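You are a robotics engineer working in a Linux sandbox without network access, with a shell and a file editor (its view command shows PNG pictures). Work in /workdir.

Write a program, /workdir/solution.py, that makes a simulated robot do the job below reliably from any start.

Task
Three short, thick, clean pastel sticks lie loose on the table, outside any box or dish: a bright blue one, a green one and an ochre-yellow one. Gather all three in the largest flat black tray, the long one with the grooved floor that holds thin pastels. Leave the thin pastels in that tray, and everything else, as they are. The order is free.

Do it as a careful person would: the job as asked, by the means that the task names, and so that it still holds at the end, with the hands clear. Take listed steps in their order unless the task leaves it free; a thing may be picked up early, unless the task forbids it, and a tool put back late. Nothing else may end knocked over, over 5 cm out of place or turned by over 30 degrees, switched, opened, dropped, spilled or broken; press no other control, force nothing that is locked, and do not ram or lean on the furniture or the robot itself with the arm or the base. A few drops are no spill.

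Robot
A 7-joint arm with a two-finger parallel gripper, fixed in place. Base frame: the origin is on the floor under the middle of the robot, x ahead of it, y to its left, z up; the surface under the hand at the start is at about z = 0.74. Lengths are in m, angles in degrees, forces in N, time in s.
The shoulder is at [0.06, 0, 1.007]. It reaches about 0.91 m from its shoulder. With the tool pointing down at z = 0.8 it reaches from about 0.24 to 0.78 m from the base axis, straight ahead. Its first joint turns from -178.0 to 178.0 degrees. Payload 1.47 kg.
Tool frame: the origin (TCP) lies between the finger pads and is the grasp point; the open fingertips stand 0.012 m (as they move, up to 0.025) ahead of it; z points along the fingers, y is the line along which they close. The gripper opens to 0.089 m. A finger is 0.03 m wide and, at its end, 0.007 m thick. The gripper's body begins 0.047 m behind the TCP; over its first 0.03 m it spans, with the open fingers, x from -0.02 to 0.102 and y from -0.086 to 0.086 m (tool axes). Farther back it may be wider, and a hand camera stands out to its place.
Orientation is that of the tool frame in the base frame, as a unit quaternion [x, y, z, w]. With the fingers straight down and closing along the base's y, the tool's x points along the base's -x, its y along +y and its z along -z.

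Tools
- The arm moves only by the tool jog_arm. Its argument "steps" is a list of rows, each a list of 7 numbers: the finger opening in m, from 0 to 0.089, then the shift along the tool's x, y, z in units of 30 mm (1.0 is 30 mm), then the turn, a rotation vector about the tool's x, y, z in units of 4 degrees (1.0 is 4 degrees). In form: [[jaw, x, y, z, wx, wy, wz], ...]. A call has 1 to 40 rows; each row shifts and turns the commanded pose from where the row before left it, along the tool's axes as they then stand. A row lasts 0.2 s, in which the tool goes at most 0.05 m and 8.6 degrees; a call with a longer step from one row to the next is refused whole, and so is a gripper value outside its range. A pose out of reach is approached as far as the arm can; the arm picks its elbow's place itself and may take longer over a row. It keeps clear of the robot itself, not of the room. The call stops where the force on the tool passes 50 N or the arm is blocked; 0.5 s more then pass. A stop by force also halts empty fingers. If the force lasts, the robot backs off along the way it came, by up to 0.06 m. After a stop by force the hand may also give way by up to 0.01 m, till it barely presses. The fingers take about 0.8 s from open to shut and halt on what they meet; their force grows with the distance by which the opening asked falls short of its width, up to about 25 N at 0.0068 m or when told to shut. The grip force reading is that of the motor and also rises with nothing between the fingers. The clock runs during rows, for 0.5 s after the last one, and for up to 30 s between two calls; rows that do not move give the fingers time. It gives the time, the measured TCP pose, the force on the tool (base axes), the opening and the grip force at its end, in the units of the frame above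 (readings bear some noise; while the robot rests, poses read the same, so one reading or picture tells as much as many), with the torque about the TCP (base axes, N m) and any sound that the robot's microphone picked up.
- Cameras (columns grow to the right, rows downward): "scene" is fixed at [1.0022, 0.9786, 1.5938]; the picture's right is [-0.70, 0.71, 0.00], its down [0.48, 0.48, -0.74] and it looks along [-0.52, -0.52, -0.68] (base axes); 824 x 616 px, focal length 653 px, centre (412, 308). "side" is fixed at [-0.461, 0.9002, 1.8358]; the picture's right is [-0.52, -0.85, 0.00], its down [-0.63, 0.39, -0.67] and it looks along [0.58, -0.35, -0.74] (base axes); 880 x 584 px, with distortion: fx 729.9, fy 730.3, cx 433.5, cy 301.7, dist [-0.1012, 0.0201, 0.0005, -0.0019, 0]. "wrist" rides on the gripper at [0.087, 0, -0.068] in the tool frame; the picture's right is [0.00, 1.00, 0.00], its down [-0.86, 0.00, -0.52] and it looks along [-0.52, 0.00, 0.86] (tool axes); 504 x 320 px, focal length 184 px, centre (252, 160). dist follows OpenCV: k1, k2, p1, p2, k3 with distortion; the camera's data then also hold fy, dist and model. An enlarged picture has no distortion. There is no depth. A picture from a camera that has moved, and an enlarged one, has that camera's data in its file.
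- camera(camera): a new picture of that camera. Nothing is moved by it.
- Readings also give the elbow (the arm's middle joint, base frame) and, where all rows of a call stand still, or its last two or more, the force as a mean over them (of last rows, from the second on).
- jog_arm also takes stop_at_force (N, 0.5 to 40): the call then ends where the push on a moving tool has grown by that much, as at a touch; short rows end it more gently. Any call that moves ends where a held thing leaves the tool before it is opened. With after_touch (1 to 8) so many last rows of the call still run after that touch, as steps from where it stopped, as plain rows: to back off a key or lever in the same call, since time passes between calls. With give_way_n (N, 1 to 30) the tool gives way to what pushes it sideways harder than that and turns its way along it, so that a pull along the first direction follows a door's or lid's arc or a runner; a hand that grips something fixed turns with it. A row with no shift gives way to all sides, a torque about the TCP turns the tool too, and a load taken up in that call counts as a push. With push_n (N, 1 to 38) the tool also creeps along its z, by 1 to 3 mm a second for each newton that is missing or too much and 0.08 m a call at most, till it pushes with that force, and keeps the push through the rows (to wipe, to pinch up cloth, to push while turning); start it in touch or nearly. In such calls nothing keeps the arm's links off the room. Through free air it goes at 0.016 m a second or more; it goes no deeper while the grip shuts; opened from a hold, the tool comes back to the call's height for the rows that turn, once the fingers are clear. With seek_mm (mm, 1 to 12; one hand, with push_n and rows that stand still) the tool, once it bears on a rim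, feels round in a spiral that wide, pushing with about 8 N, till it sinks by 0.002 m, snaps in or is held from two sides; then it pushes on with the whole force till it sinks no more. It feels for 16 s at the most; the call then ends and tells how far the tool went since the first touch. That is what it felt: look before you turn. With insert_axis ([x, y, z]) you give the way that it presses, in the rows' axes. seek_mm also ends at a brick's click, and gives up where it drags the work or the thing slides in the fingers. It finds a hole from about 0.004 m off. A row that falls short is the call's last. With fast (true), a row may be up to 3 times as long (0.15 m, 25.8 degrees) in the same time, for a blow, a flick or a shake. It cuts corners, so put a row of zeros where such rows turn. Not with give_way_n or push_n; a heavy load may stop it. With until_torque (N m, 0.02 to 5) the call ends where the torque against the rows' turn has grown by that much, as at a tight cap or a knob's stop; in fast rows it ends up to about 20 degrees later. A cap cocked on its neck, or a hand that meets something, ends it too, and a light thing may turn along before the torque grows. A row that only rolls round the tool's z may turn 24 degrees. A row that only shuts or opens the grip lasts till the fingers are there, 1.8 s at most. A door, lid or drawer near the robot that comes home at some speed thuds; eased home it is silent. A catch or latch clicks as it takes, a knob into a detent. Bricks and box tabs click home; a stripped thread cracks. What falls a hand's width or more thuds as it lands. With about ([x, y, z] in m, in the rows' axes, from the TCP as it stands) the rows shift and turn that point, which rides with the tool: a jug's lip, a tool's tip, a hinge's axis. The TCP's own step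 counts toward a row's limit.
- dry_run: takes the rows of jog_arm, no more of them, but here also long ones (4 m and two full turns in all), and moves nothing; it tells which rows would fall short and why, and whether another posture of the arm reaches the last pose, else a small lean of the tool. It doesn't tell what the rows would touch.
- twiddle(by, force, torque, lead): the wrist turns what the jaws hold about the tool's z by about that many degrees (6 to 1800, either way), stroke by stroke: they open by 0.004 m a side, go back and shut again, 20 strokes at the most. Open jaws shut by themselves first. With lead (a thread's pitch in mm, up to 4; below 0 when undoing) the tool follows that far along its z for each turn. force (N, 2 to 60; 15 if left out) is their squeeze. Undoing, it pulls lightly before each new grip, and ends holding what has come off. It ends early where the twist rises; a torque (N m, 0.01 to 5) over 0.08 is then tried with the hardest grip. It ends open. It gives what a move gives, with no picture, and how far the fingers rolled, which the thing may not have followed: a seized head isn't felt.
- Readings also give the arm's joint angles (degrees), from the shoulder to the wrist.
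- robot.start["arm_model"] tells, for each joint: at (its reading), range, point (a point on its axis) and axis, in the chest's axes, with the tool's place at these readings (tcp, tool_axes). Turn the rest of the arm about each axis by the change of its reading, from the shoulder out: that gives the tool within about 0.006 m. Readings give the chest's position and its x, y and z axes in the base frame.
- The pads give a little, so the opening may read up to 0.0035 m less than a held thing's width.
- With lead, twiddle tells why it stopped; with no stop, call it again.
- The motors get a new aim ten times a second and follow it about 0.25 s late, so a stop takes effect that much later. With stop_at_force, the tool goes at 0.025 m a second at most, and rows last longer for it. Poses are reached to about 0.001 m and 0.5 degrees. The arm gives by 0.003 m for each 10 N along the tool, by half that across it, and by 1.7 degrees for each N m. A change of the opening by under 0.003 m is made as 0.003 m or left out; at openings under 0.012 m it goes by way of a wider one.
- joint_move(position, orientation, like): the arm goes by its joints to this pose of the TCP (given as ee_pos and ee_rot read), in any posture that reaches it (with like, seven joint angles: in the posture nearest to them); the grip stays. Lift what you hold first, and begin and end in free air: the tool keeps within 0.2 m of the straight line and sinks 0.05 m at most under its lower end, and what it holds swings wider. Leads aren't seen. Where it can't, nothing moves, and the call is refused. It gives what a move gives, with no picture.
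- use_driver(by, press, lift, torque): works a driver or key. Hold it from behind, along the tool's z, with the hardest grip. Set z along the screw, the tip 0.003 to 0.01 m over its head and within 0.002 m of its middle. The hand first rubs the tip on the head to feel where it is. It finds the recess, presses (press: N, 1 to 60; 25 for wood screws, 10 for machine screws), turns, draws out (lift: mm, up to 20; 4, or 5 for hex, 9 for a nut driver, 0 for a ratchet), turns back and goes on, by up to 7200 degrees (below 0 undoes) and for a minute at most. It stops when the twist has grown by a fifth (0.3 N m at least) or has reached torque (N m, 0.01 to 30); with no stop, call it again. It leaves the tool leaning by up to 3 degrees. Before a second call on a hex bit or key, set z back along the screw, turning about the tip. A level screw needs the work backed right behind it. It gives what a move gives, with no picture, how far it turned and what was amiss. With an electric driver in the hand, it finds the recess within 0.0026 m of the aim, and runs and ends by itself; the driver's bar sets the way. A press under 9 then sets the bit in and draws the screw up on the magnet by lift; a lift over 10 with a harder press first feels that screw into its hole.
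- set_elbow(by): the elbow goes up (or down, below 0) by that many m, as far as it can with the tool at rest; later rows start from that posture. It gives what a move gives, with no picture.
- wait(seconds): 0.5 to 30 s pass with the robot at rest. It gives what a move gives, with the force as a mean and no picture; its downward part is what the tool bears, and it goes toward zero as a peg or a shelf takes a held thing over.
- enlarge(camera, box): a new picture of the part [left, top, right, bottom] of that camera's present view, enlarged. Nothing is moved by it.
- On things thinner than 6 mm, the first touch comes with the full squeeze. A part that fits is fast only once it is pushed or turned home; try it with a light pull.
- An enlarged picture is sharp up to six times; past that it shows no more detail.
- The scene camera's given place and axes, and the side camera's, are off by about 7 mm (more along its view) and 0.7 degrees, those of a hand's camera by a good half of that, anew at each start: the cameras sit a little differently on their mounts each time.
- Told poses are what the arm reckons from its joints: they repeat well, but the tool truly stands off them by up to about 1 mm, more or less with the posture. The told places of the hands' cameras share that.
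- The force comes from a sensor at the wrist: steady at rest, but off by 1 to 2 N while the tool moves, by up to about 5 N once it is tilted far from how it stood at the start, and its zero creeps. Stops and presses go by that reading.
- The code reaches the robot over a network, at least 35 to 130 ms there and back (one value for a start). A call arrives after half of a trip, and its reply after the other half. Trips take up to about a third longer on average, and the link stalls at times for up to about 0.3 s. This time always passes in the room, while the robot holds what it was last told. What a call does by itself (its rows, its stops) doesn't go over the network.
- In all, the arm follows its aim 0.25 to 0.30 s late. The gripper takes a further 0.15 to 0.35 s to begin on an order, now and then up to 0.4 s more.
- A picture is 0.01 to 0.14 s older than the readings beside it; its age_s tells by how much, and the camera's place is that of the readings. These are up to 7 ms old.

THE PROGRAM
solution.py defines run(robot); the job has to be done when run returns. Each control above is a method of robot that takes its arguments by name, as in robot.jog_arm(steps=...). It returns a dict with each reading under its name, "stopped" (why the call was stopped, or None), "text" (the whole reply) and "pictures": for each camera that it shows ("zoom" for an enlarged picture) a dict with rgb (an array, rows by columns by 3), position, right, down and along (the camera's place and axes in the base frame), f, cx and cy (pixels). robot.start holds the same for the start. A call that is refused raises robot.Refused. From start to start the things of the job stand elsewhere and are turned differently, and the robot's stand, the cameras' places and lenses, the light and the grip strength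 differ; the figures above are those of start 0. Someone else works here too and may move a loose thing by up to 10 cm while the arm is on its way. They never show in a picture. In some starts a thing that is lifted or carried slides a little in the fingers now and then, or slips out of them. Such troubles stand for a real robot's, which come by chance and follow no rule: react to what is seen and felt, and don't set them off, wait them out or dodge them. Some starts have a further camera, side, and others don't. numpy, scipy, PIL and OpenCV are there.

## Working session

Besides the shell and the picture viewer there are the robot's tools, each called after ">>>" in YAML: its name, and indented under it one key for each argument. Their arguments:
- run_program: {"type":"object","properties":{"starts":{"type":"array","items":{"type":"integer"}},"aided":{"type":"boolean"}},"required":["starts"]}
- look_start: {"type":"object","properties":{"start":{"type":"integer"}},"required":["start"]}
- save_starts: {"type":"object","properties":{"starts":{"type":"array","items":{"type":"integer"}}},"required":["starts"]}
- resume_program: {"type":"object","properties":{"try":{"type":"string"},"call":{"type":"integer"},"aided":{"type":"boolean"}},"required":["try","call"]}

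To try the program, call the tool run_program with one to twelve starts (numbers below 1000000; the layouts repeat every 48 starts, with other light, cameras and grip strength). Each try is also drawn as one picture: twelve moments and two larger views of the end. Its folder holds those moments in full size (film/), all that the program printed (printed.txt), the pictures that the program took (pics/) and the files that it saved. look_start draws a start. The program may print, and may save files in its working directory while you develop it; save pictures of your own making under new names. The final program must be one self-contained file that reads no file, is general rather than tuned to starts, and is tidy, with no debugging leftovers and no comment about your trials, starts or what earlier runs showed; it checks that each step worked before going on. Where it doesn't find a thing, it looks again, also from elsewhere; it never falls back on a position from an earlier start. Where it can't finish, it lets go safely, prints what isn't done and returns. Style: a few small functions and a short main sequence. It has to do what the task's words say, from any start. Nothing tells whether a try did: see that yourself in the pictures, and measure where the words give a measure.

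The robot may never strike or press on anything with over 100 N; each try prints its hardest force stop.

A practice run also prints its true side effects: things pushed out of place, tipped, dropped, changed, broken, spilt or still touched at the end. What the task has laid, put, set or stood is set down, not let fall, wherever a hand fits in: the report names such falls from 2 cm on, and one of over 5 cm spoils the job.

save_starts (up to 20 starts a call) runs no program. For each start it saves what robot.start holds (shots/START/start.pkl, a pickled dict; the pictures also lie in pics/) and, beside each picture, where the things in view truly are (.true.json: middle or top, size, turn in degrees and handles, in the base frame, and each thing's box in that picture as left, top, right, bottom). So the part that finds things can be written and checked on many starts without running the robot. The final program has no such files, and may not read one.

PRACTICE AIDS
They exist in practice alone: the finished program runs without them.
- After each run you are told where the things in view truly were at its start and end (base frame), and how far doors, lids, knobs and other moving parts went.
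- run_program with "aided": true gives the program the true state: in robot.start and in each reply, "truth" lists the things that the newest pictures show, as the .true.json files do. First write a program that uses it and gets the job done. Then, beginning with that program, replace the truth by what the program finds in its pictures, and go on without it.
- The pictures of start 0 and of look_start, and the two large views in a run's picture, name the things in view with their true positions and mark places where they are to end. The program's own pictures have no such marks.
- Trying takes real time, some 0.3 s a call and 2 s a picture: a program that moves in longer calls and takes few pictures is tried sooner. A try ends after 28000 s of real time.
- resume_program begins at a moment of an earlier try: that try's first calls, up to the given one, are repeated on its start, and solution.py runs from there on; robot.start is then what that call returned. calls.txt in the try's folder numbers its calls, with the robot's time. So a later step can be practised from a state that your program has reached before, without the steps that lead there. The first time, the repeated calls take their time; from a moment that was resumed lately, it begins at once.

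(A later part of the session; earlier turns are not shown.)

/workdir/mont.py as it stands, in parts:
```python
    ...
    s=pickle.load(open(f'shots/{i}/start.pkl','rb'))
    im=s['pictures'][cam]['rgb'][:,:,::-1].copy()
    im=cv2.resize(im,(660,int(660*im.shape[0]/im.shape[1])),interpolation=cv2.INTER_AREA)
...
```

View /workdir/view/m1.png

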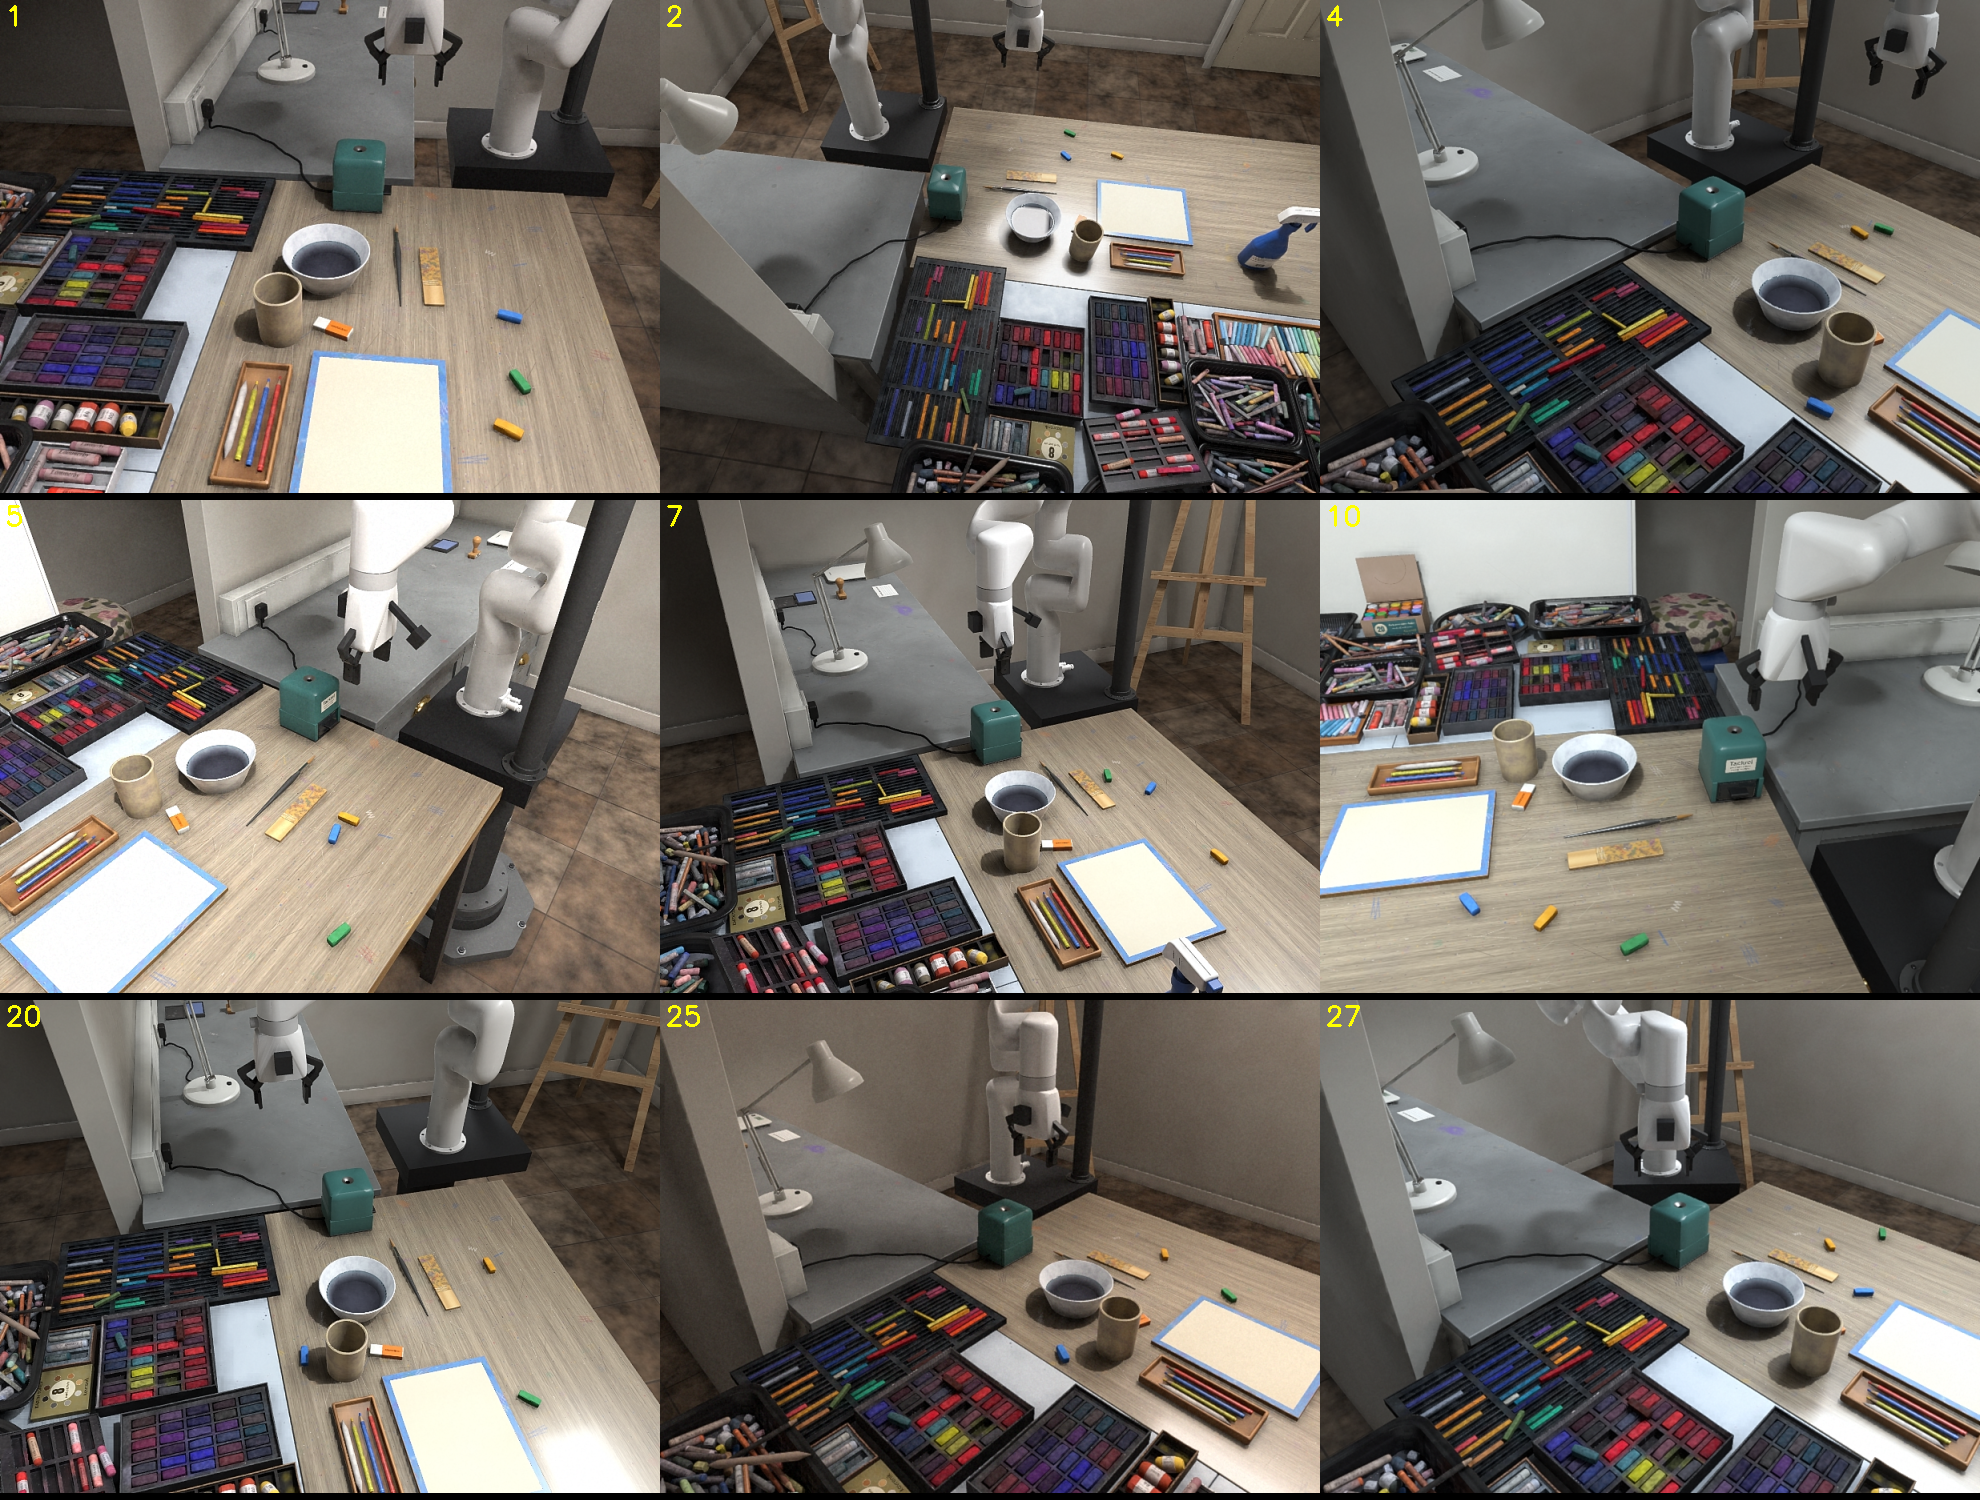

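```bash
cd /workdir; cat > dev.py <<'E'
import pickle,json,glob,numpy as np,cv2
def load(i): return pickle.load(open(f'/workdir/shots/{i}/start.pkl','rb'))
def truth(i):
    th={}
    for f in glob.glob(f'/workdir/shots/{i}/pics/*.true.json'):
        for t in json.load(open(f))['things']:
            th[(t['name'],tuple(t.get('centre',t.get('top'))))]=t
    return list(th.values())
def project(pic,P):
    d=np.asarray(P,float)-pic['position']
    z=d@pic['along']; x=d@pic['right']/z; y=d@pic['down']/z
    if 'dist' in pic:
        k1,k2,p1,p2,k3=pic['dist']; r=x*x+y*y
        g=1+k1*r+k2*r*r+k3*r**3
        x,y=x*g+2*p1*x*y+p2*(r+2*x*x),y*g+p1*(r+2*y*y)+2*p2*x*y
    return np.stack([pic['cx']+pic['f']*x,pic['cy']+pic.get('fy',pic['f'])*y],-1),z
def ortho(pic,x0,x1,y0,y1,z,res):
    X,Y=np.meshgrid(np.arange(x0,x1,res),np.arange(y1,y0,-res))
    uv,d=project(pic,np.stack([X,Y,X*0+z],-1)); uv[d<0.02]=-10
    return cv2.remap(pic['rgb'],uv[...,0].astype('f4')-.5,uv[...,1].astype('f4')-.5,cv2.INTER_CUBIC)
def loadpic(p):
    d=json.load(open(p[:-4]+'.json')); d={k:(np.array(v) if isinstance(v,list) else v) for k,v in d.items()}
    d['rgb']=cv2.imread(p)[:,:,::-1].copy(); return d
E
python3 - <<'E'
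from dev import *
a=ortho(load(2)['pictures']['scene'],-0.2,1.1,0.0,1.2,0.745,0.001)
for i in range(36):
    T=truth(i); tr=[t for t in T if 'slotted' in t['name']][0]
    ang=np.radians(tr['yaw']+90.6); ang=round(ang/(np.pi/4))*np.pi/4
    R=np.array([[np.cos(ang),-np.sin(ang)],[np.sin(ang),np.cos(ang)]])
    f=lambda p:R.T@(np.array(p[:2])-tr['top'][:2])+[0.746,0.381]
    px=lambda q:(int((q[0]+0.2)*1000),int((1.2-q[1])*1000))
    for t in T:
        if 'half' in t['name']:
            q=f(t['centre']); y=np.radians(t['yaw'])-ang; d=0.019*np.array([np.cos(y),np.sin(y)])
            cv2.line(a,px(q-d),px(q+d),(255,0,255),2)
    cv2.circle(a,px(f([0.06,0])+[0,0.005]),6,(0,255,0),2)
for x in np.arange(-0.1,1.1,0.1): cv2.putText(a,'%.1f'%x,(int((x+.2)*1000),20),0,0.5,(255,255,0),1); cv2.line(a,(int((x+.2)*1000),0),(int((x+.2)*1000),10),(255,255,0))
for y in np.arange(0.1,1.2,0.1): cv2.putText(a,'%.1f'%y,(0,int((1.2-y)*1000)),0,0.5,(255,255,0),1)
cv2.imwrite('view/o.png',a[:,:,::-1])
E
```

```text
(no output)
```

View /workdir/view/o.png

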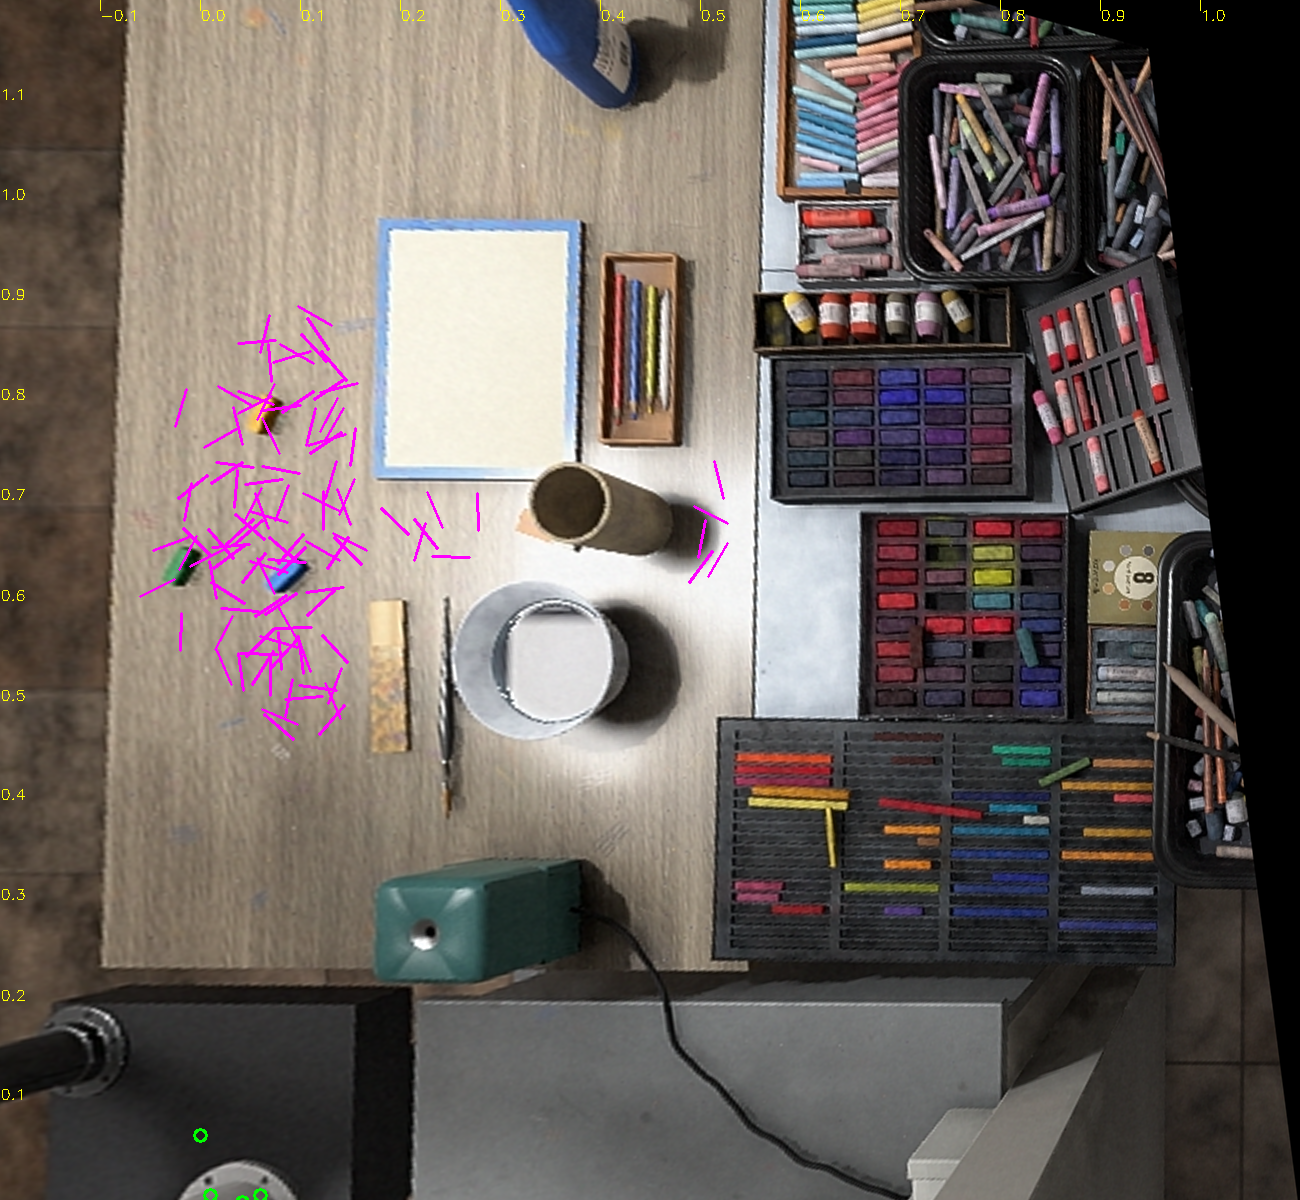

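```bash
cd /workdir; python3 - <<'E'
from dev import *
for i in range(36):
    s=load(i); m=s['arm_model']; sh=np.array(m['point'][0])
    T=truth(i); out=[]
    for t in T:
        if 'half' in t['name']:
            d=np.array(t['centre'][:2])-sh[:2]; az=np.degrees(np.arctan2(d[1],d[0]))
            out.append((round(float(np.hypot(*d)),3),int((t['yaw']-az+90)%180-90)))
    print(i,sh,sorted(out)[::-1],s['joint angles'])
m=load(0)['arm_model']; P=np.array(m['point']); print(np.linalg.norm(np.diff(np.vstack([P,m['tcp']]),axis=0),axis=1), np.linalg.norm(P[3]),np.linalg.norm(P[3]-P[1]))
E
```

```text
0 [0.06 0.   0.  ] [(0.775, -9), (0.722, 18), (0.655, -88)] [76.9, -21.4, 0.8, 136.7, 0.3, 64.7, -102.4]
1 [0.06 0.   0.  ] [(0.792, 68), (0.708, 30), (0.577, 78)] [-49.1, -28.6, 0.5, 139.1, 0.3, 69.6, 131.3]
2 [0.06 0.   0.  ] [(0.798, -25), (0.651, -34), (0.64, -43)] [102.1, 2.6, 0.3, 115.0, 0.0, 62.4, -77.5]
3 [0.06 0.   0.  ] [(0.732, -18), (0.649, 75), (0.582, -62)] [81.3, -44.9, -62.1, 125.2, -39.0, 82.1, -145.4]
4 [0.06 0.   0.  ] [(0.882, 49), (0.529, 12), (0.508, -2)] [102.0, -8.4, 0.9, 122.3, 0.1, 66.2, -77.2]
5 [0.06 0.   0.  ] [(0.702, -16), (0.548, 23), (0.504, -78)] [71.4, -19.1, 0.2, 135.9, 0.1, 63.2, -108.4]
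6 [0.06 0.   0.  ] [(0.832, 67), (0.744, 73), (0.568, 31)] [-33.8, -6.1, 6.5, 117.4, 0.8, 68.8, 152.4]
7 [0.06 0.   0.  ] [(0.837, 5), (0.594, -53), (0.519, -12)] [48.0, -7.7, 1.4, 120.3, 0.2, 67.5, -130.6]
8 [0.06 0.   0.  ] [(0.814, -52), (0.728, -58), (0.712, 37)] [111.9, 1.1, 0.8, 121.6, 0.0, 57.2, -67.3]
9 [0.06 0.   0.  ] [(0.844, -69), (0.774, 11), (0.613, -75)] [85.3, -15.6, 0.9, 129.6, 0.2, 66.0, -94.0]
10 [0.06 0.   0.  ] [(0.76, -51), (0.65, 50), (0.534, 18)] [43.9, -20.3, 0.4, 143.2, 0.1, 57.2, -135.8]
11 [0.06 0.   0.  ] [(0.759, -1), (0.683, 74), (0.632, -38)] [53.5, -13.1, 0.3, 131.5, 0.1, 61.5, -126.2]
12 [0.06 0.   0.  ] [(0.735, 51), (0.606, 50), (0.533, 69)] [94.5, -9.8, 0.9, 124.0, 0.1, 65.7, -84.7]
13 [0.06 0.   0.  ] [(0.816, -69), (0.792, -81), (0.673, 47)] [94.3, -21.7, 1.3, 133.6, 0.4, 68.3, -84.6]
14 [0.06 0.   0.  ] [(0.854, 58), (0.743, 4), (0.717, -48)] [47.6, -15.3, -9.4, 135.7, -2.9, 59.4, -140.0]
15 [0.06 0.   0.  ] [(0.722, 18), (0.718, -81), (0.668, -48)] [93.6, -13.9, 0.4, 134.1, 0.1, 59.8, -86.0]
16 [0.06 0.   0.  ] [(0.607, 59), (0.562, 80), (0.514, 35)] [66.9, -24.0, 0.2, 145.1, 0.1, 58.9, -112.9]
17 [0.06 0.   0.  ] [(0.708, -16), (0.655, 51), (0.546, 88)] [89.9, 9.4, 1.7, 110.3, -0.3, 60.3, -88.3]
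18 [0.06 0.   0.  ] [(0.716, -57), (0.6, -41), (0.485, -31)] [91.2, -11.6, 0.3, 134.6, 0.1, 57.0, -88.5]
19 [0.06 0.   0.  ] [(0.73, 80), (0.698, 27), (0.532, -31)] [26.6, 2.5, 8.0, 112.8, -0.5, 64.7, -145.2]
20 [0.06 0.   0.  ] [(0.786, 51), (0.783, 29), (0.469, 8)] [-71.0, -0.3, -0.8, 108.9, 0.0, 71.4, 108.3]
21 [0.06 0.   0.  ] [(0.854, 46), (0.735, 79), (0.549, 7)] [119.3, -5.6, -2.8, 112.2, -0.3, 73.4, -63.3]
22 [0.06 0.   0.  ] [(0.763, -68), (0.652, -28), (0.573, -83)] [86.0, -1.9, 0.9, 118.9, 0.0, 62.9, -93.1]
23 [0.06 0.   0.  ] [(0.799, -53), (0.622, 7), (0.568, -31)] [38.9, 1.8, 2.3, 105.9, -0.1, 72.3, -138.8]
24 [0.06 0.   0.  ] [(0.845, -62), (0.719, -77), (0.702, 64)] [44.7, 2.2, 1.4, 102.6, 0.0, 75.1, -133.9]
25 [0.06 0.   0.  ] [(0.817, 7), (0.785, -21), (0.6, -48)] [52.0, -8.4, 1.0, 123.8, 0.2, 64.6, -127.1]
26 [0.06 0.   0.  ] [(0.809, -9), (0.736, -17), (0.632, 24)] [89.0, -44.4, -65.0, 124.9, -40.0, 80.5, -139.9]
27 [0.06 0.   0.  ] [(0.703, 58), (0.625, -71), (0.555, -38)] [-93.1, 43.2, 105.0, 125.8, -43.6, 73.6, -147.8]
28 [0.06 0.   0.  ] [(0.858, -84), (0.771, -2), (0.644, -55)] [87.4, 0.8, 0.7, 106.7, 0.0, 72.6, -91.9]
29 [0.06 0.   0.  ] [(0.762, -60), (0.696, -24), (0.553, 16)] [52.1, -8.2, 1.1, 119.4, 0.2, 68.9, -126.9]
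30 [0.06 0.   0.  ] [(0.723, -12), (0.557, -44), (0.473, 50)] [61.7, -15.3, -28.3, 119.9, -7.7, 74.0, -143.6]
31 [0.06 0.   0.  ] [(0.815, 43), (0.525, 39), (0.508, -4)] [93.3, -36.2, -73.6, 116.7, -35.5, 77.7, -148.0]
32 [0.06 0.   0.  ] [(0.711, -3), (0.701, -14), (0.523, -87)] [62.8, -33.1, -30.8, 133.9, -17.0, 76.1, -139.8]
33 [0.06 0.   0.  ] [(0.677, -2), (0.661, 40), (0.64, 88)] [54.1, -28.4, 2.6, 135.2, 1.2, 73.2, -124.0]
34 [0.06 0.   0.  ] [(0.617, 76), (0.598, -33), (0.597, -72)] [-45.2, -23.0, 4.4, 144.9, 2.0, 58.1, 137.9]
35 [0.06 0.   0.  ] [(0.82, -83), (0.657, 37), (0.59, 82)] [86.0, -14.1, 0.9, 122.4, 0.2, 71.6, -93.1]
[0.         0.29298855 0.05246037 0.35118253 0.         0.1232351
 0.1498    ] 0.3009641174625307 0.2977169796971614
```

```bash
cd /workdir; cat > solution.py <<'E'
import numpy as np, pickle
from scipy.spatial.transform import Rotation as Rot, Slerp

def tool_rot(heading, tilt):
    return Rot.from_euler('z', heading) * Rot.from_euler('y', -tilt) * Rot.from_euler('x', np.pi)

class Arm:
    def __init__(s, robot):
        s.robot, s.state, s.jaw = robot, robot.start, 0.089
    def rows(s, pos, rot, step=0.045):
        p0, r0 = np.array(s.state['ee_pos']), Rot.from_quat(s.state['ee_rot'])
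        turn = (r0.inv()*rot).as_rotvec()
        n = int(max(np.linalg.norm(pos-p0)/step, np.degrees(np.linalg.norm(turn))/8))+1
        return [[s.jaw, *((r0*Rot.from_rotvec(turn*k/n)).inv().apply((pos-p0)/n)/0.03), *(np.degrees(turn)/n/4)] for k in range(n)]
    def go(s, pos, rot, **kw):
        pos=np.array(pos,float)
        s.state = s.robot.jog_arm(steps=[[float(v) for v in r] for r in s.rows(pos, rot)], **kw)
        print('go', pos, 'err', (np.array(s.state['ee_pos'])-pos).round(4), np.degrees((Rot.from_quat(s.state['ee_rot']).inv()*rot).magnitude()).round(2), s.state['stopped'], s.state['joint angles'], list(s.state.get('pictures',{})))

def run(robot):
    a = Arm(robot)
    d=np.radians
    a.go([0.1,0.55,0.98], tool_rot(d(130),0))
    print(a.state['text'])
    a.go([0.15,0.55,0.98], tool_rot(d(80),d(31)))
    for dx in (0,0.05,-0.05):
        a.go([0.15+dx,0.65,0.93], tool_rot(d(80),d(31)))
        r=robot.enlarge(camera='wrist',box=[0,0,504,320]); z=r['pictures']['zoom']; print(r['text'], {k:(v if k!='rgb' else v.shape) for k,v in z.items()})
    r=robot.enlarge(camera='wrist',box=[126,80,378,240]); z=r['pictures']['zoom']; print({k:(v if k!='rgb' else v.shape) for k,v in z.items()})
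    a.go([0.4,0.5,0.98], tool_rot(d(55),d(31)))
    for dx,dy in ((0,0),(0.04,-0.03),(-0.04,0.03)):
        a.go([0.47+dx,0.63+dy,0.93], tool_rot(d(55),d(31)))
        robot.enlarge(camera='wrist',box=[0,0,504,320])
    for dx,dy in ((0,0),(0.025,-0.04),(-0.025,0.04)):
        a.go([0.58+dx,0.36+dy,0.93], tool_rot(d(35),d(31)))
        robot.enlarge(camera='wrist',box=[0,0,504,320])
    robot.enlarge(camera='wrist',box=[126,80,378,240])
    # hand shape
    cam=robot.start['pictures']['scene']
    P=np.array([0.45,0.45,1.0])
    v=P+[0,0,0.08]-cam['position']; v/=np.linalg.norm(v)
    hd=np.arctan2(-v[1],-v[0]); el=np.arcsin(-v[2])
    def shot():
        q=np.array(a.state['ee_pos'])-0.09*Rot.from_quat(a.state['ee_rot']).as_matrix()[:,2]-cam['position']
        u=cam['cx']+cam['f']*(q@cam['right'])/(q@cam['along']); w=cam['cy']+cam['f']*(q@cam['down'])/(q@cam['along'])
        r=robot.enlarge(camera='scene',box=[int(max(0,u-130)),int(max(0,w-130)),int(u+130),int(w+130)])
        shots.append((r['pictures']['zoom'],a.state['ee_pos'],a.state['ee_rot'],a.state['opening']))
    shots=[]
    R=tool_rot(hd,el)
    for j in (0.089,0.055,0.035,0.014):
        a.jaw=j; a.go(P,R); a.go(P,R); shot()
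    a.jaw=0.035
    a.go(P,R*Rot.from_euler('z',d(90))); shot()
    pickle.dump(shots,open('hand.pkl','wb'))
    a.go([0.1,0.6,0.95],tool_rot(d(87),0))
    for r_,t in ((0.72,0),(0.74,0),(0.80,20),(0.82,20),(0.85,40),(0.86,40),(0.87,45),(0.87,55),(0.88,55)):
        o=robot.dry_run(steps=[[float(v) for v in r] for r in a.rows(np.array([0.06,r_,0.77]),tool_rot(d(90),d(t)))]); print(r_,t,o)
E
```

```text
(no output)
```

>>> run_program:
  starts: [0]

```text
start 0: the program ran to its end; ended at 40 s after 47 calls; force stops 0; side effects: none; picture: runs/003_start0/film.png
truly, at the start (base frame, m): soft half stick middle [0.278, 0.688, 0.747], turned -89.0 degrees; slotted pastel tray top [0.746, 0.381, 0.752], turned -91.0 degrees; soft half stick middle [0.111, 0.773, 0.747], turned -103.0 degrees; soft half stick middle [0.031, 0.654, 0.747], turned 4.0 degrees; electric pencil sharpener middle [0.335, 0.315, 0.801], turned -90.0 degrees; shavings tray middle [0.322, 0.315, 0.765], turned -90.0 degrees; bristle brush middle [0.25, 0.51, 0.746], turned -87.0 degrees; sanding paddle middle [0.192, 0.54, 0.743], turned -87.0 degrees; water bowl middle [0.375, 0.555, 0.771], turned -90.0 degrees
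truly, at the end (base frame, m): soft half stick middle [0.278, 0.688, 0.747], turned -89.0 degrees; slotted pastel tray top [0.746, 0.381, 0.752], turned -91.0 degrees; soft half stick middle [0.111, 0.773, 0.747], turned -103.0 degrees; soft half stick middle [0.031, 0.654, 0.747], turned 4.0 degrees; sanding paddle middle [0.192, 0.54, 0.743], turned -87.0 degrees; bristle brush middle [0.25, 0.51, 0.746], turned -87.0 degrees; eraser middle [0.35, 0.685, 0.746], turned -20.0 degrees; water bowl middle [0.375, 0.555, 0.771], turned -90.0 degrees; sanded pastel panel middle [0.275, 0.865, 0.744], turned -90.0 degrees; pencil pot middle [0.432, 0.695, 0.788], turned -90.0 degrees; electric pencil sharpener middle [0.335, 0.315, 0.801], turned -90.0 degrees; shavings tray middle [0.322, 0.315, 0.765], turned -90.0 degrees
.6, 21.4, 11.5] []
go [0.45 0.45 1.  ] err [ 0.0001  0.     -0.0002] 0.57 None [62.4, 3.7, -13.1, 121.4, -7.1, 21.4, 11.2] []
go [0.45 0.45 1.  ] err [0.     0.0001 0.    ] 0.57 None [65.3, 3.7, -16.0, 121.4, -6.1, 21.4, 101.4] []
go [0.1  0.6  0.95] err [-0.0005 -0.0019 -0.0015] 0.29 None [83.2, 26.1, 3.9, 85.2, -2.1, 68.7, 0.3] []
0.72 0 {'stopped': None, 'text': 'every row is in reach', 'every row is in reach': '', 'pictures': {}}
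0.74 0 {'stopped': None, 'text': 'would fall short: row 6 (row 6: the arm is stretched; short by 0.026 m and 0.0 degrees; no clear posture reaches the last pose from here; it does with the tool turned by [15.0, 0.0, 0.0] degrees about the base axes)', 'would fall short': 'row 6 (row 6: the arm is stretched; short by 0.026 m and 0.0 degrees; no clear posture reaches the last pose from here; it does with the tool turned by [15.0, 0.0, 0.0] degrees about the base axes)', 'pictures': {}}
0.8 20 {'stopped': None, 'text': 'every row is in reach', 'every row is in reach': '', 'pictures': {}}
0.82 20 {'stopped': None, 'text': 'would fall short: row 7 (row 7: the arm is stretched; short by 0.029 m and 2.0 degrees; no clear posture reaches the last pose from here; it does with the tool turned by [30.0, 0.0, 0.0] degrees about the base axes)', 'would fall short': 'row 7 (row 7: the arm is stretched; short by 0.029 m and 2.0 degrees; no clear posture reaches the last pose from here; it does with the tool turned by [30.0, 0.0, 0.0] degrees about the base axes)', 'pictures': {}}
0.85 40 {'stopped': None, 'text': 'every row is in reach', 'every row is in reach': '', 'pictures': {}}
0.86 40 {'stopped': None, 'text': 'every row is in reach', 'every row is in reach': '', 'pictures': {}}
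0.87 45 {'stopped': None, 'text': 'would fall short: row 8 (row 8: the arm is stretched; short by 0.005 m and 1.0 degrees; no clear posture reaches the last pose from here)', 'would fall short': 'row 8 (row 8: the arm is stretched; short by 0.005 m and 1.0 degrees; no clear posture reaches the last pose from here)', 'pictures': {}}
0.87 55 {'stopped': None, 'text': 'every row is in reach', 'every row is in reach': '', 'pictures': {}}
0.88 55 {'stopped': None, 'text': 'would fall short: row 8 (row 8: the arm is stretched; short by 0.006 m and 1.0 degrees; no clear posture reaches the last pose from here)', 'would fall short': 'row 8 (row 8: the arm is stretched; short by 0.006 m and 1.0 degrees; no clear posture reaches the last pose from here)', 'pictures': {}}
```

```bash
cd /workdir/runs/003_start0; ls . pics; cut -c1-330 printed.txt | head -60
```

```text
.:
calls.txt
film
film.png
hand.pkl
pics
printed.txt
solution.py

pics:
000_scene.json
000_scene.png
000_side.json
000_side.png
000_wrist.json
000_wrist.png
005_zoom.json
005_zoom.png
007_zoom.json
007_zoom.png
009_zoom.json
009_zoom.png
010_zoom.json
010_zoom.png
014_zoom.json
014_zoom.png
016_zoom.json
016_zoom.png
019_zoom.json
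019_zoom.png
021_zoom.json
021_zoom.png
023_zoom.json
023_zoom.png
026_zoom.json
026_zoom.png
027_zoom.json
027_zoom.png
030_zoom.json
030_zoom.png
033_zoom.json
033_zoom.png
037_zoom.json
037_zoom.png
040_zoom.json
040_zoom.png
043_zoom.json
043_zoom.png
go [0.1  0.55 0.98] err [-0.0001  0.0001  0.0002] 0.26 None [78.0, 15.7, 9.1, 95.1, -2.6, 69.8, -42.4] []
clock: 2.0
ee_pos: [0.0999, 0.5501, 0.9802]
ee_rot: [0.422, 0.906, -0.002, 0.001]
wrist_force: [0.3, 0.4, 0.2]
torque: [-0.04, 0.05, 0.0]
opening: 0.0889
gripper_force: 0.1
joint angles: [78.0, 15.7, 9.1, 95.1, -2.6, 69.8, -42.4]
elbow: [0.079, 0.1281, 1.275]
joints allow a turn about the tool's z of: [220.0, -140.0]
chest position: [-0.0, 0.0002, 1.0072]
chest axes: [[1.0, 0.0, 0.0], [0.0, 1.0, 0.0], [0.0, 0.0, 1.0]]
go [0.15 0.55 0.98] err [-0.0004 -0.0005  0.0002] 0.48 None [74.1, -1.3, 6.6, 129.4, -0.3, 20.5, 1.1] []
go [0.15 0.65 0.93] err [0.0006 0.0009 0.0001] 0.24 None [79.8, 20.7, 2.5, 109.1, -5.9, 19.5, 6.9] []
1.00 times; it has an f, cx and cy of its own {'position': array([0.1573, 0.6898, 1.0318]), 'right': array([ 0.9847, -0.1742,  0.0029]), 'down': array([-0.1743, -0.9847,  0.0068]), 'along': array([ 0.0016, -0.0073, -1.    ]), 'f': 183.6, 'cx': 252.0, 'cy': 160.0, 'age_s': 0.029, 'rgb': (320, 504, 3)}
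go [0.2  0.65 0.93] err [ 0.     -0.0005 -0.0004] 0.09 None [72.7, 22.1, 5.3, 107.3, -1.9, 19.9, -1.2] []
1.00 times; it has an f, cx and cy of its own {'position': array([0.2069, 0.6889, 1.0321]), 'right': array([ 0.9847, -0.1742,  0.0024]), 'down': array([-0.1742, -0.9847,  0.0047]), 'along': array([ 0.0015, -0.0051, -1.    ]), 'f': 183.6, 'cx': 252.0, 'cy': 160.0, 'age_s': 0.047, 'rgb': (320, 504, 3)}
go [0.1  0.65 0.93] err [0.0003 0.0002 0.0002] 0.14 None [85.4, 19.7, 1.2, 110.2, -10.9, 19.6, 15.7] []
1.00 times; it has an f, cx and cy of its own {'position': array([0.1073, 0.6893, 1.033 ]), 'right': array([ 0.9853, -0.1709,  0.    ]), 'down': array([-0.1709, -0.9853,  0.0041]), 'along': array([-7.0e-04, -4.1e-03, -1.0e+00]), 'f': 183.6, 'cx': 252.0, 'cy': 160.0, 'age_s': 0.037, 'rgb': (320, 504, 3)}
{'position': array([0.1073, 0.6893, 1.0329]), 'right': array([ 0.9853, -0.171 ,  0.    ]), 'down': array([-0.171 , -0.9853,  0.0041]), 'along': array([-7.0e-04, -4.1e-03, -1.0e+00]), 'f': 367.2, 'cx': 252.0, 'cy': 160.0, 'age_s': 0.04, 'rgb': (320, 504, 3)}
go [0.4  0.5  0.98] err [-0.0015 -0.0002 -0.001 ] 0.31 None [61.3, 7.3, -5.4, 119.0, 1.1, 22.6, 0.1] []
go [0.47 0.63 0.93] err [ 0.0009 -0.0001  0.0002] 0.16 None [62.1, 38.7, -6.7, 80.9, 5.5, 29.7, -1.0] []
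go [0.51 0.6  0.93] err [-0.001  -0.0008 -0.0005] 0.29 None [56.7, 38.0, -4.7, 82.0, 7.2, 29.3, -6.4] []
go [0.43 0.66 0.93] err [ 0.0016 -0.0002 -0.0002] 0.28 None [67.2, 40.1, -8.1, 78.7, 2.4, 30.9, 5.6] []
go [0.58 0.36 0.93] err [-0.0001  0.0008  0.0002] 0.36 None [47.0, 16.9, -12.4, 115.4, 11.0, 17.1, -8.8] []
go [0.605 0.32  0.93 ] err [-0.0003  0.0002 -0.0003] 0.36 None [40.7, 16.8, -10.5, 114.9, 14.8, 18.4, -16.4] []
go [0.555 0.4   0.93 ] err [ 0.0004 -0.0002 -0.0003] 0.27 None [53.3, 17.7, -14.5, 114.5, 4.6, 17.3, 1.6] []
go [0.45 0.45 1.  ] err [ 0.0002 -0.0003  0.0004] 0.28 None [62.5, 3.6, -13.2, 121.4, -6.9, 21.5, 11.6] []
go [0.45 0.45 1.  ] err [-0.0005  0.0009  0.0008] 0.35 None [62.4, 3.6, -13.0, 121.3, -6.0, 21.5, 10.5] []
go [0.45 0.45 1.  ] err [ 0.0001  0.0002 -0.0004] 0.18 None [62.4, 3.7, -13.1, 121.4, -6.6, 21.4, 11.5] []
go [0.45 0.45 1.  ] err [ 0.0002  0.0002 -0.0003] 0.18 None [62.4, 3.7, -13.1, 121.4, -6.6, 21.4, 11.5] []
go [0.45 0.45 1.  ] err [-0.0005 -0.0005  0.0008] 0.35 None [62.3, 3.4, -13.0, 121.6, -6.0, 21.4, 10.4] []
go [0.45 0.45 1.  ] err [ 0.0002  0.     -0.0003] 0.18 None [62.4, 3.7, -13.1, 121.4, -6.7, 21.4, 11.5] []
go [0.45 0.45 1.  ] err [ 0.0001  0.     -0.0002] 0.18 None [62.4, 3.7, -13.1, 121.4, -6.6, 21.4, 11.5] []
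go [0.45 0.45 1.  ] err [ 0.0001  0.     -0.0002] 0.57 None [62.4, 3.7, -13.1, 121.4, -7.1, 21.4, 11.2] []
go [0.45 0.45 1.  ] err [0.     0.0001 0.    ] 0.57 None [65.3, 3.7, -16.0, 121.4, -6.1, 21.4, 101.4] []
go [0.1  0.6  0.95] err [-0.0005 -0.0019 -0.0015] 0.29 None [83.2, 26.1, 3.9, 85.2, -2.1, 68.7, 0.3] []
0.72 0 {'stopped': None, 'text': 'every row is in reach', 'every row is in reach': '', 'pictures': {}}
0.74 0 {'stopped': None, 'text': 'would fall short: row 6 (row 6: the arm is stretched; short by 0.026 m and 0.0 degrees; no clear posture reaches the last pose from here; it does with the tool turned by [15.0, 0.0, 0.0] degrees about the base axes)', 'would fall short': 'row 6 (row 6: the arm is stretched; short by 0.026 m and 
0.8 20 {'stopped': None, 'text': 'every row is in reach', 'every row is in reach': '', 'pictures': {}}
0.82 20 {'stopped': None, 'text': 'would fall short: row 7 (row 7: the arm is stretched; short by 0.029 m and 2.0 degrees; no clear posture reaches the last pose from here; it does with the tool turned by [30.0, 0.0, 0.0] degrees about the base axes)', 'would fall short': 'row 7 (row 7: the arm is stretched; short by 0.029 m and
0.85 40 {'stopped': None, 'text': 'every row is in reach', 'every row is in reach': '', 'pictures': {}}
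0.86 40 {'stopped': None, 'text': 'every row is in reach', 'every row is in reach': '', 'pictures': {}}
0.87 45 {'stopped': None, 'text': 'would fall short: row 8 (row 8: the arm is stretched; short by 0.005 m and 1.0 degrees; no clear posture reaches the last pose from here)', 'would fall short': 'row 8 (row 8: the arm is stretched; short by 0.005 m and 1.0 degrees; no clear posture reaches the last pose from here)', 'pictures': 
0.87 55 {'stopped': None, 'text': 'every row is in reach', 'every row is in reach': '', 'pictures': {}}
0.88 55 {'stopped': None, 'text': 'would fall short: row 8 (row 8: the arm is stretched; short by 0.006 m and 1.0 degrees; no clear posture reaches the last pose from here)', 'would fall short': 'row 8 (row 8: the arm is stretched; short by 0.006 m and 1.0 degrees; no clear posture reaches the last pose from here)', 'pictures': 
```

```bash
cd /workdir/runs/003_start0; python3 - <<'E'
import cv2,numpy as np
ims=[cv2.resize(cv2.imread(f'pics/{n}_zoom.png'),None,fx=1.5,fy=1.5,interpolation=cv2.INTER_CUBIC) for n in ('005','010','014','016','021','027')]
cv2.imwrite('/workdir/view/a.png',np.vstack([np.hstack(ims[k:k+2]) for k in (0,2,4)]))
import pickle,sys
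sys.path.insert(0,'/workdir')
from dev import *
from scipy.spatial.transform import Rotation as Rot
out=[]
for k,(z,p,q,o) in enumerate(pickle.load(open('hand.pkl','rb'))):
    R=Rot.from_quat(q).as_matrix()
    A,Z=np.meshgrid(np.arange(-0.11,0.13,0.0006),np.arange(-0.26,0.05,0.0006))
    ax=R[:,1] if k<4 else R[:,0]
    uv,_=project(z,np.array(p)+A[...,None]*ax+Z[...,None]*R[:,2])
    im=cv2.remap(z['rgb'],uv[...,0].astype('f4')-.5,uv[...,1].astype('f4')-.5,cv2.INTER_CUBIC)
    im=(255*(im/255.)**0.6).astype('u1')
    for a in np.arange(-0.1,0.13,0.02): cv2.line(im,(int((a+.11)/.0006),0),(int((a+.11)/.0006),600),(255,255,0) if abs(a)>1e-3 else (255,0,0),1)
    for a in np.arange(-0.24,0.05,0.02): cv2.line(im,(0,int((a+.26)/.0006)),(600,int((a+.26)/.0006)),(255,255,0) if abs(a)>1e-3 else (255,0,0),1)
    im0=cv2.remap(z['rgb'],uv[...,0].astype('f4')-.5,uv[...,1].astype('f4')-.5,cv2.INTER_CUBIC)
    im=cv2.addWeighted(im,0.4,(255*(im0/255.)**0.6).astype('u1'),0.6,0)
    print(o); out.append(im)
cv2.imwrite('/workdir/view/b.png',np.hstack([out[0],out[2],out[3],out[4]])[:,:,::-1])
E
```

```text
0.0889
0.0547
0.0349
0.014
0.0349
```

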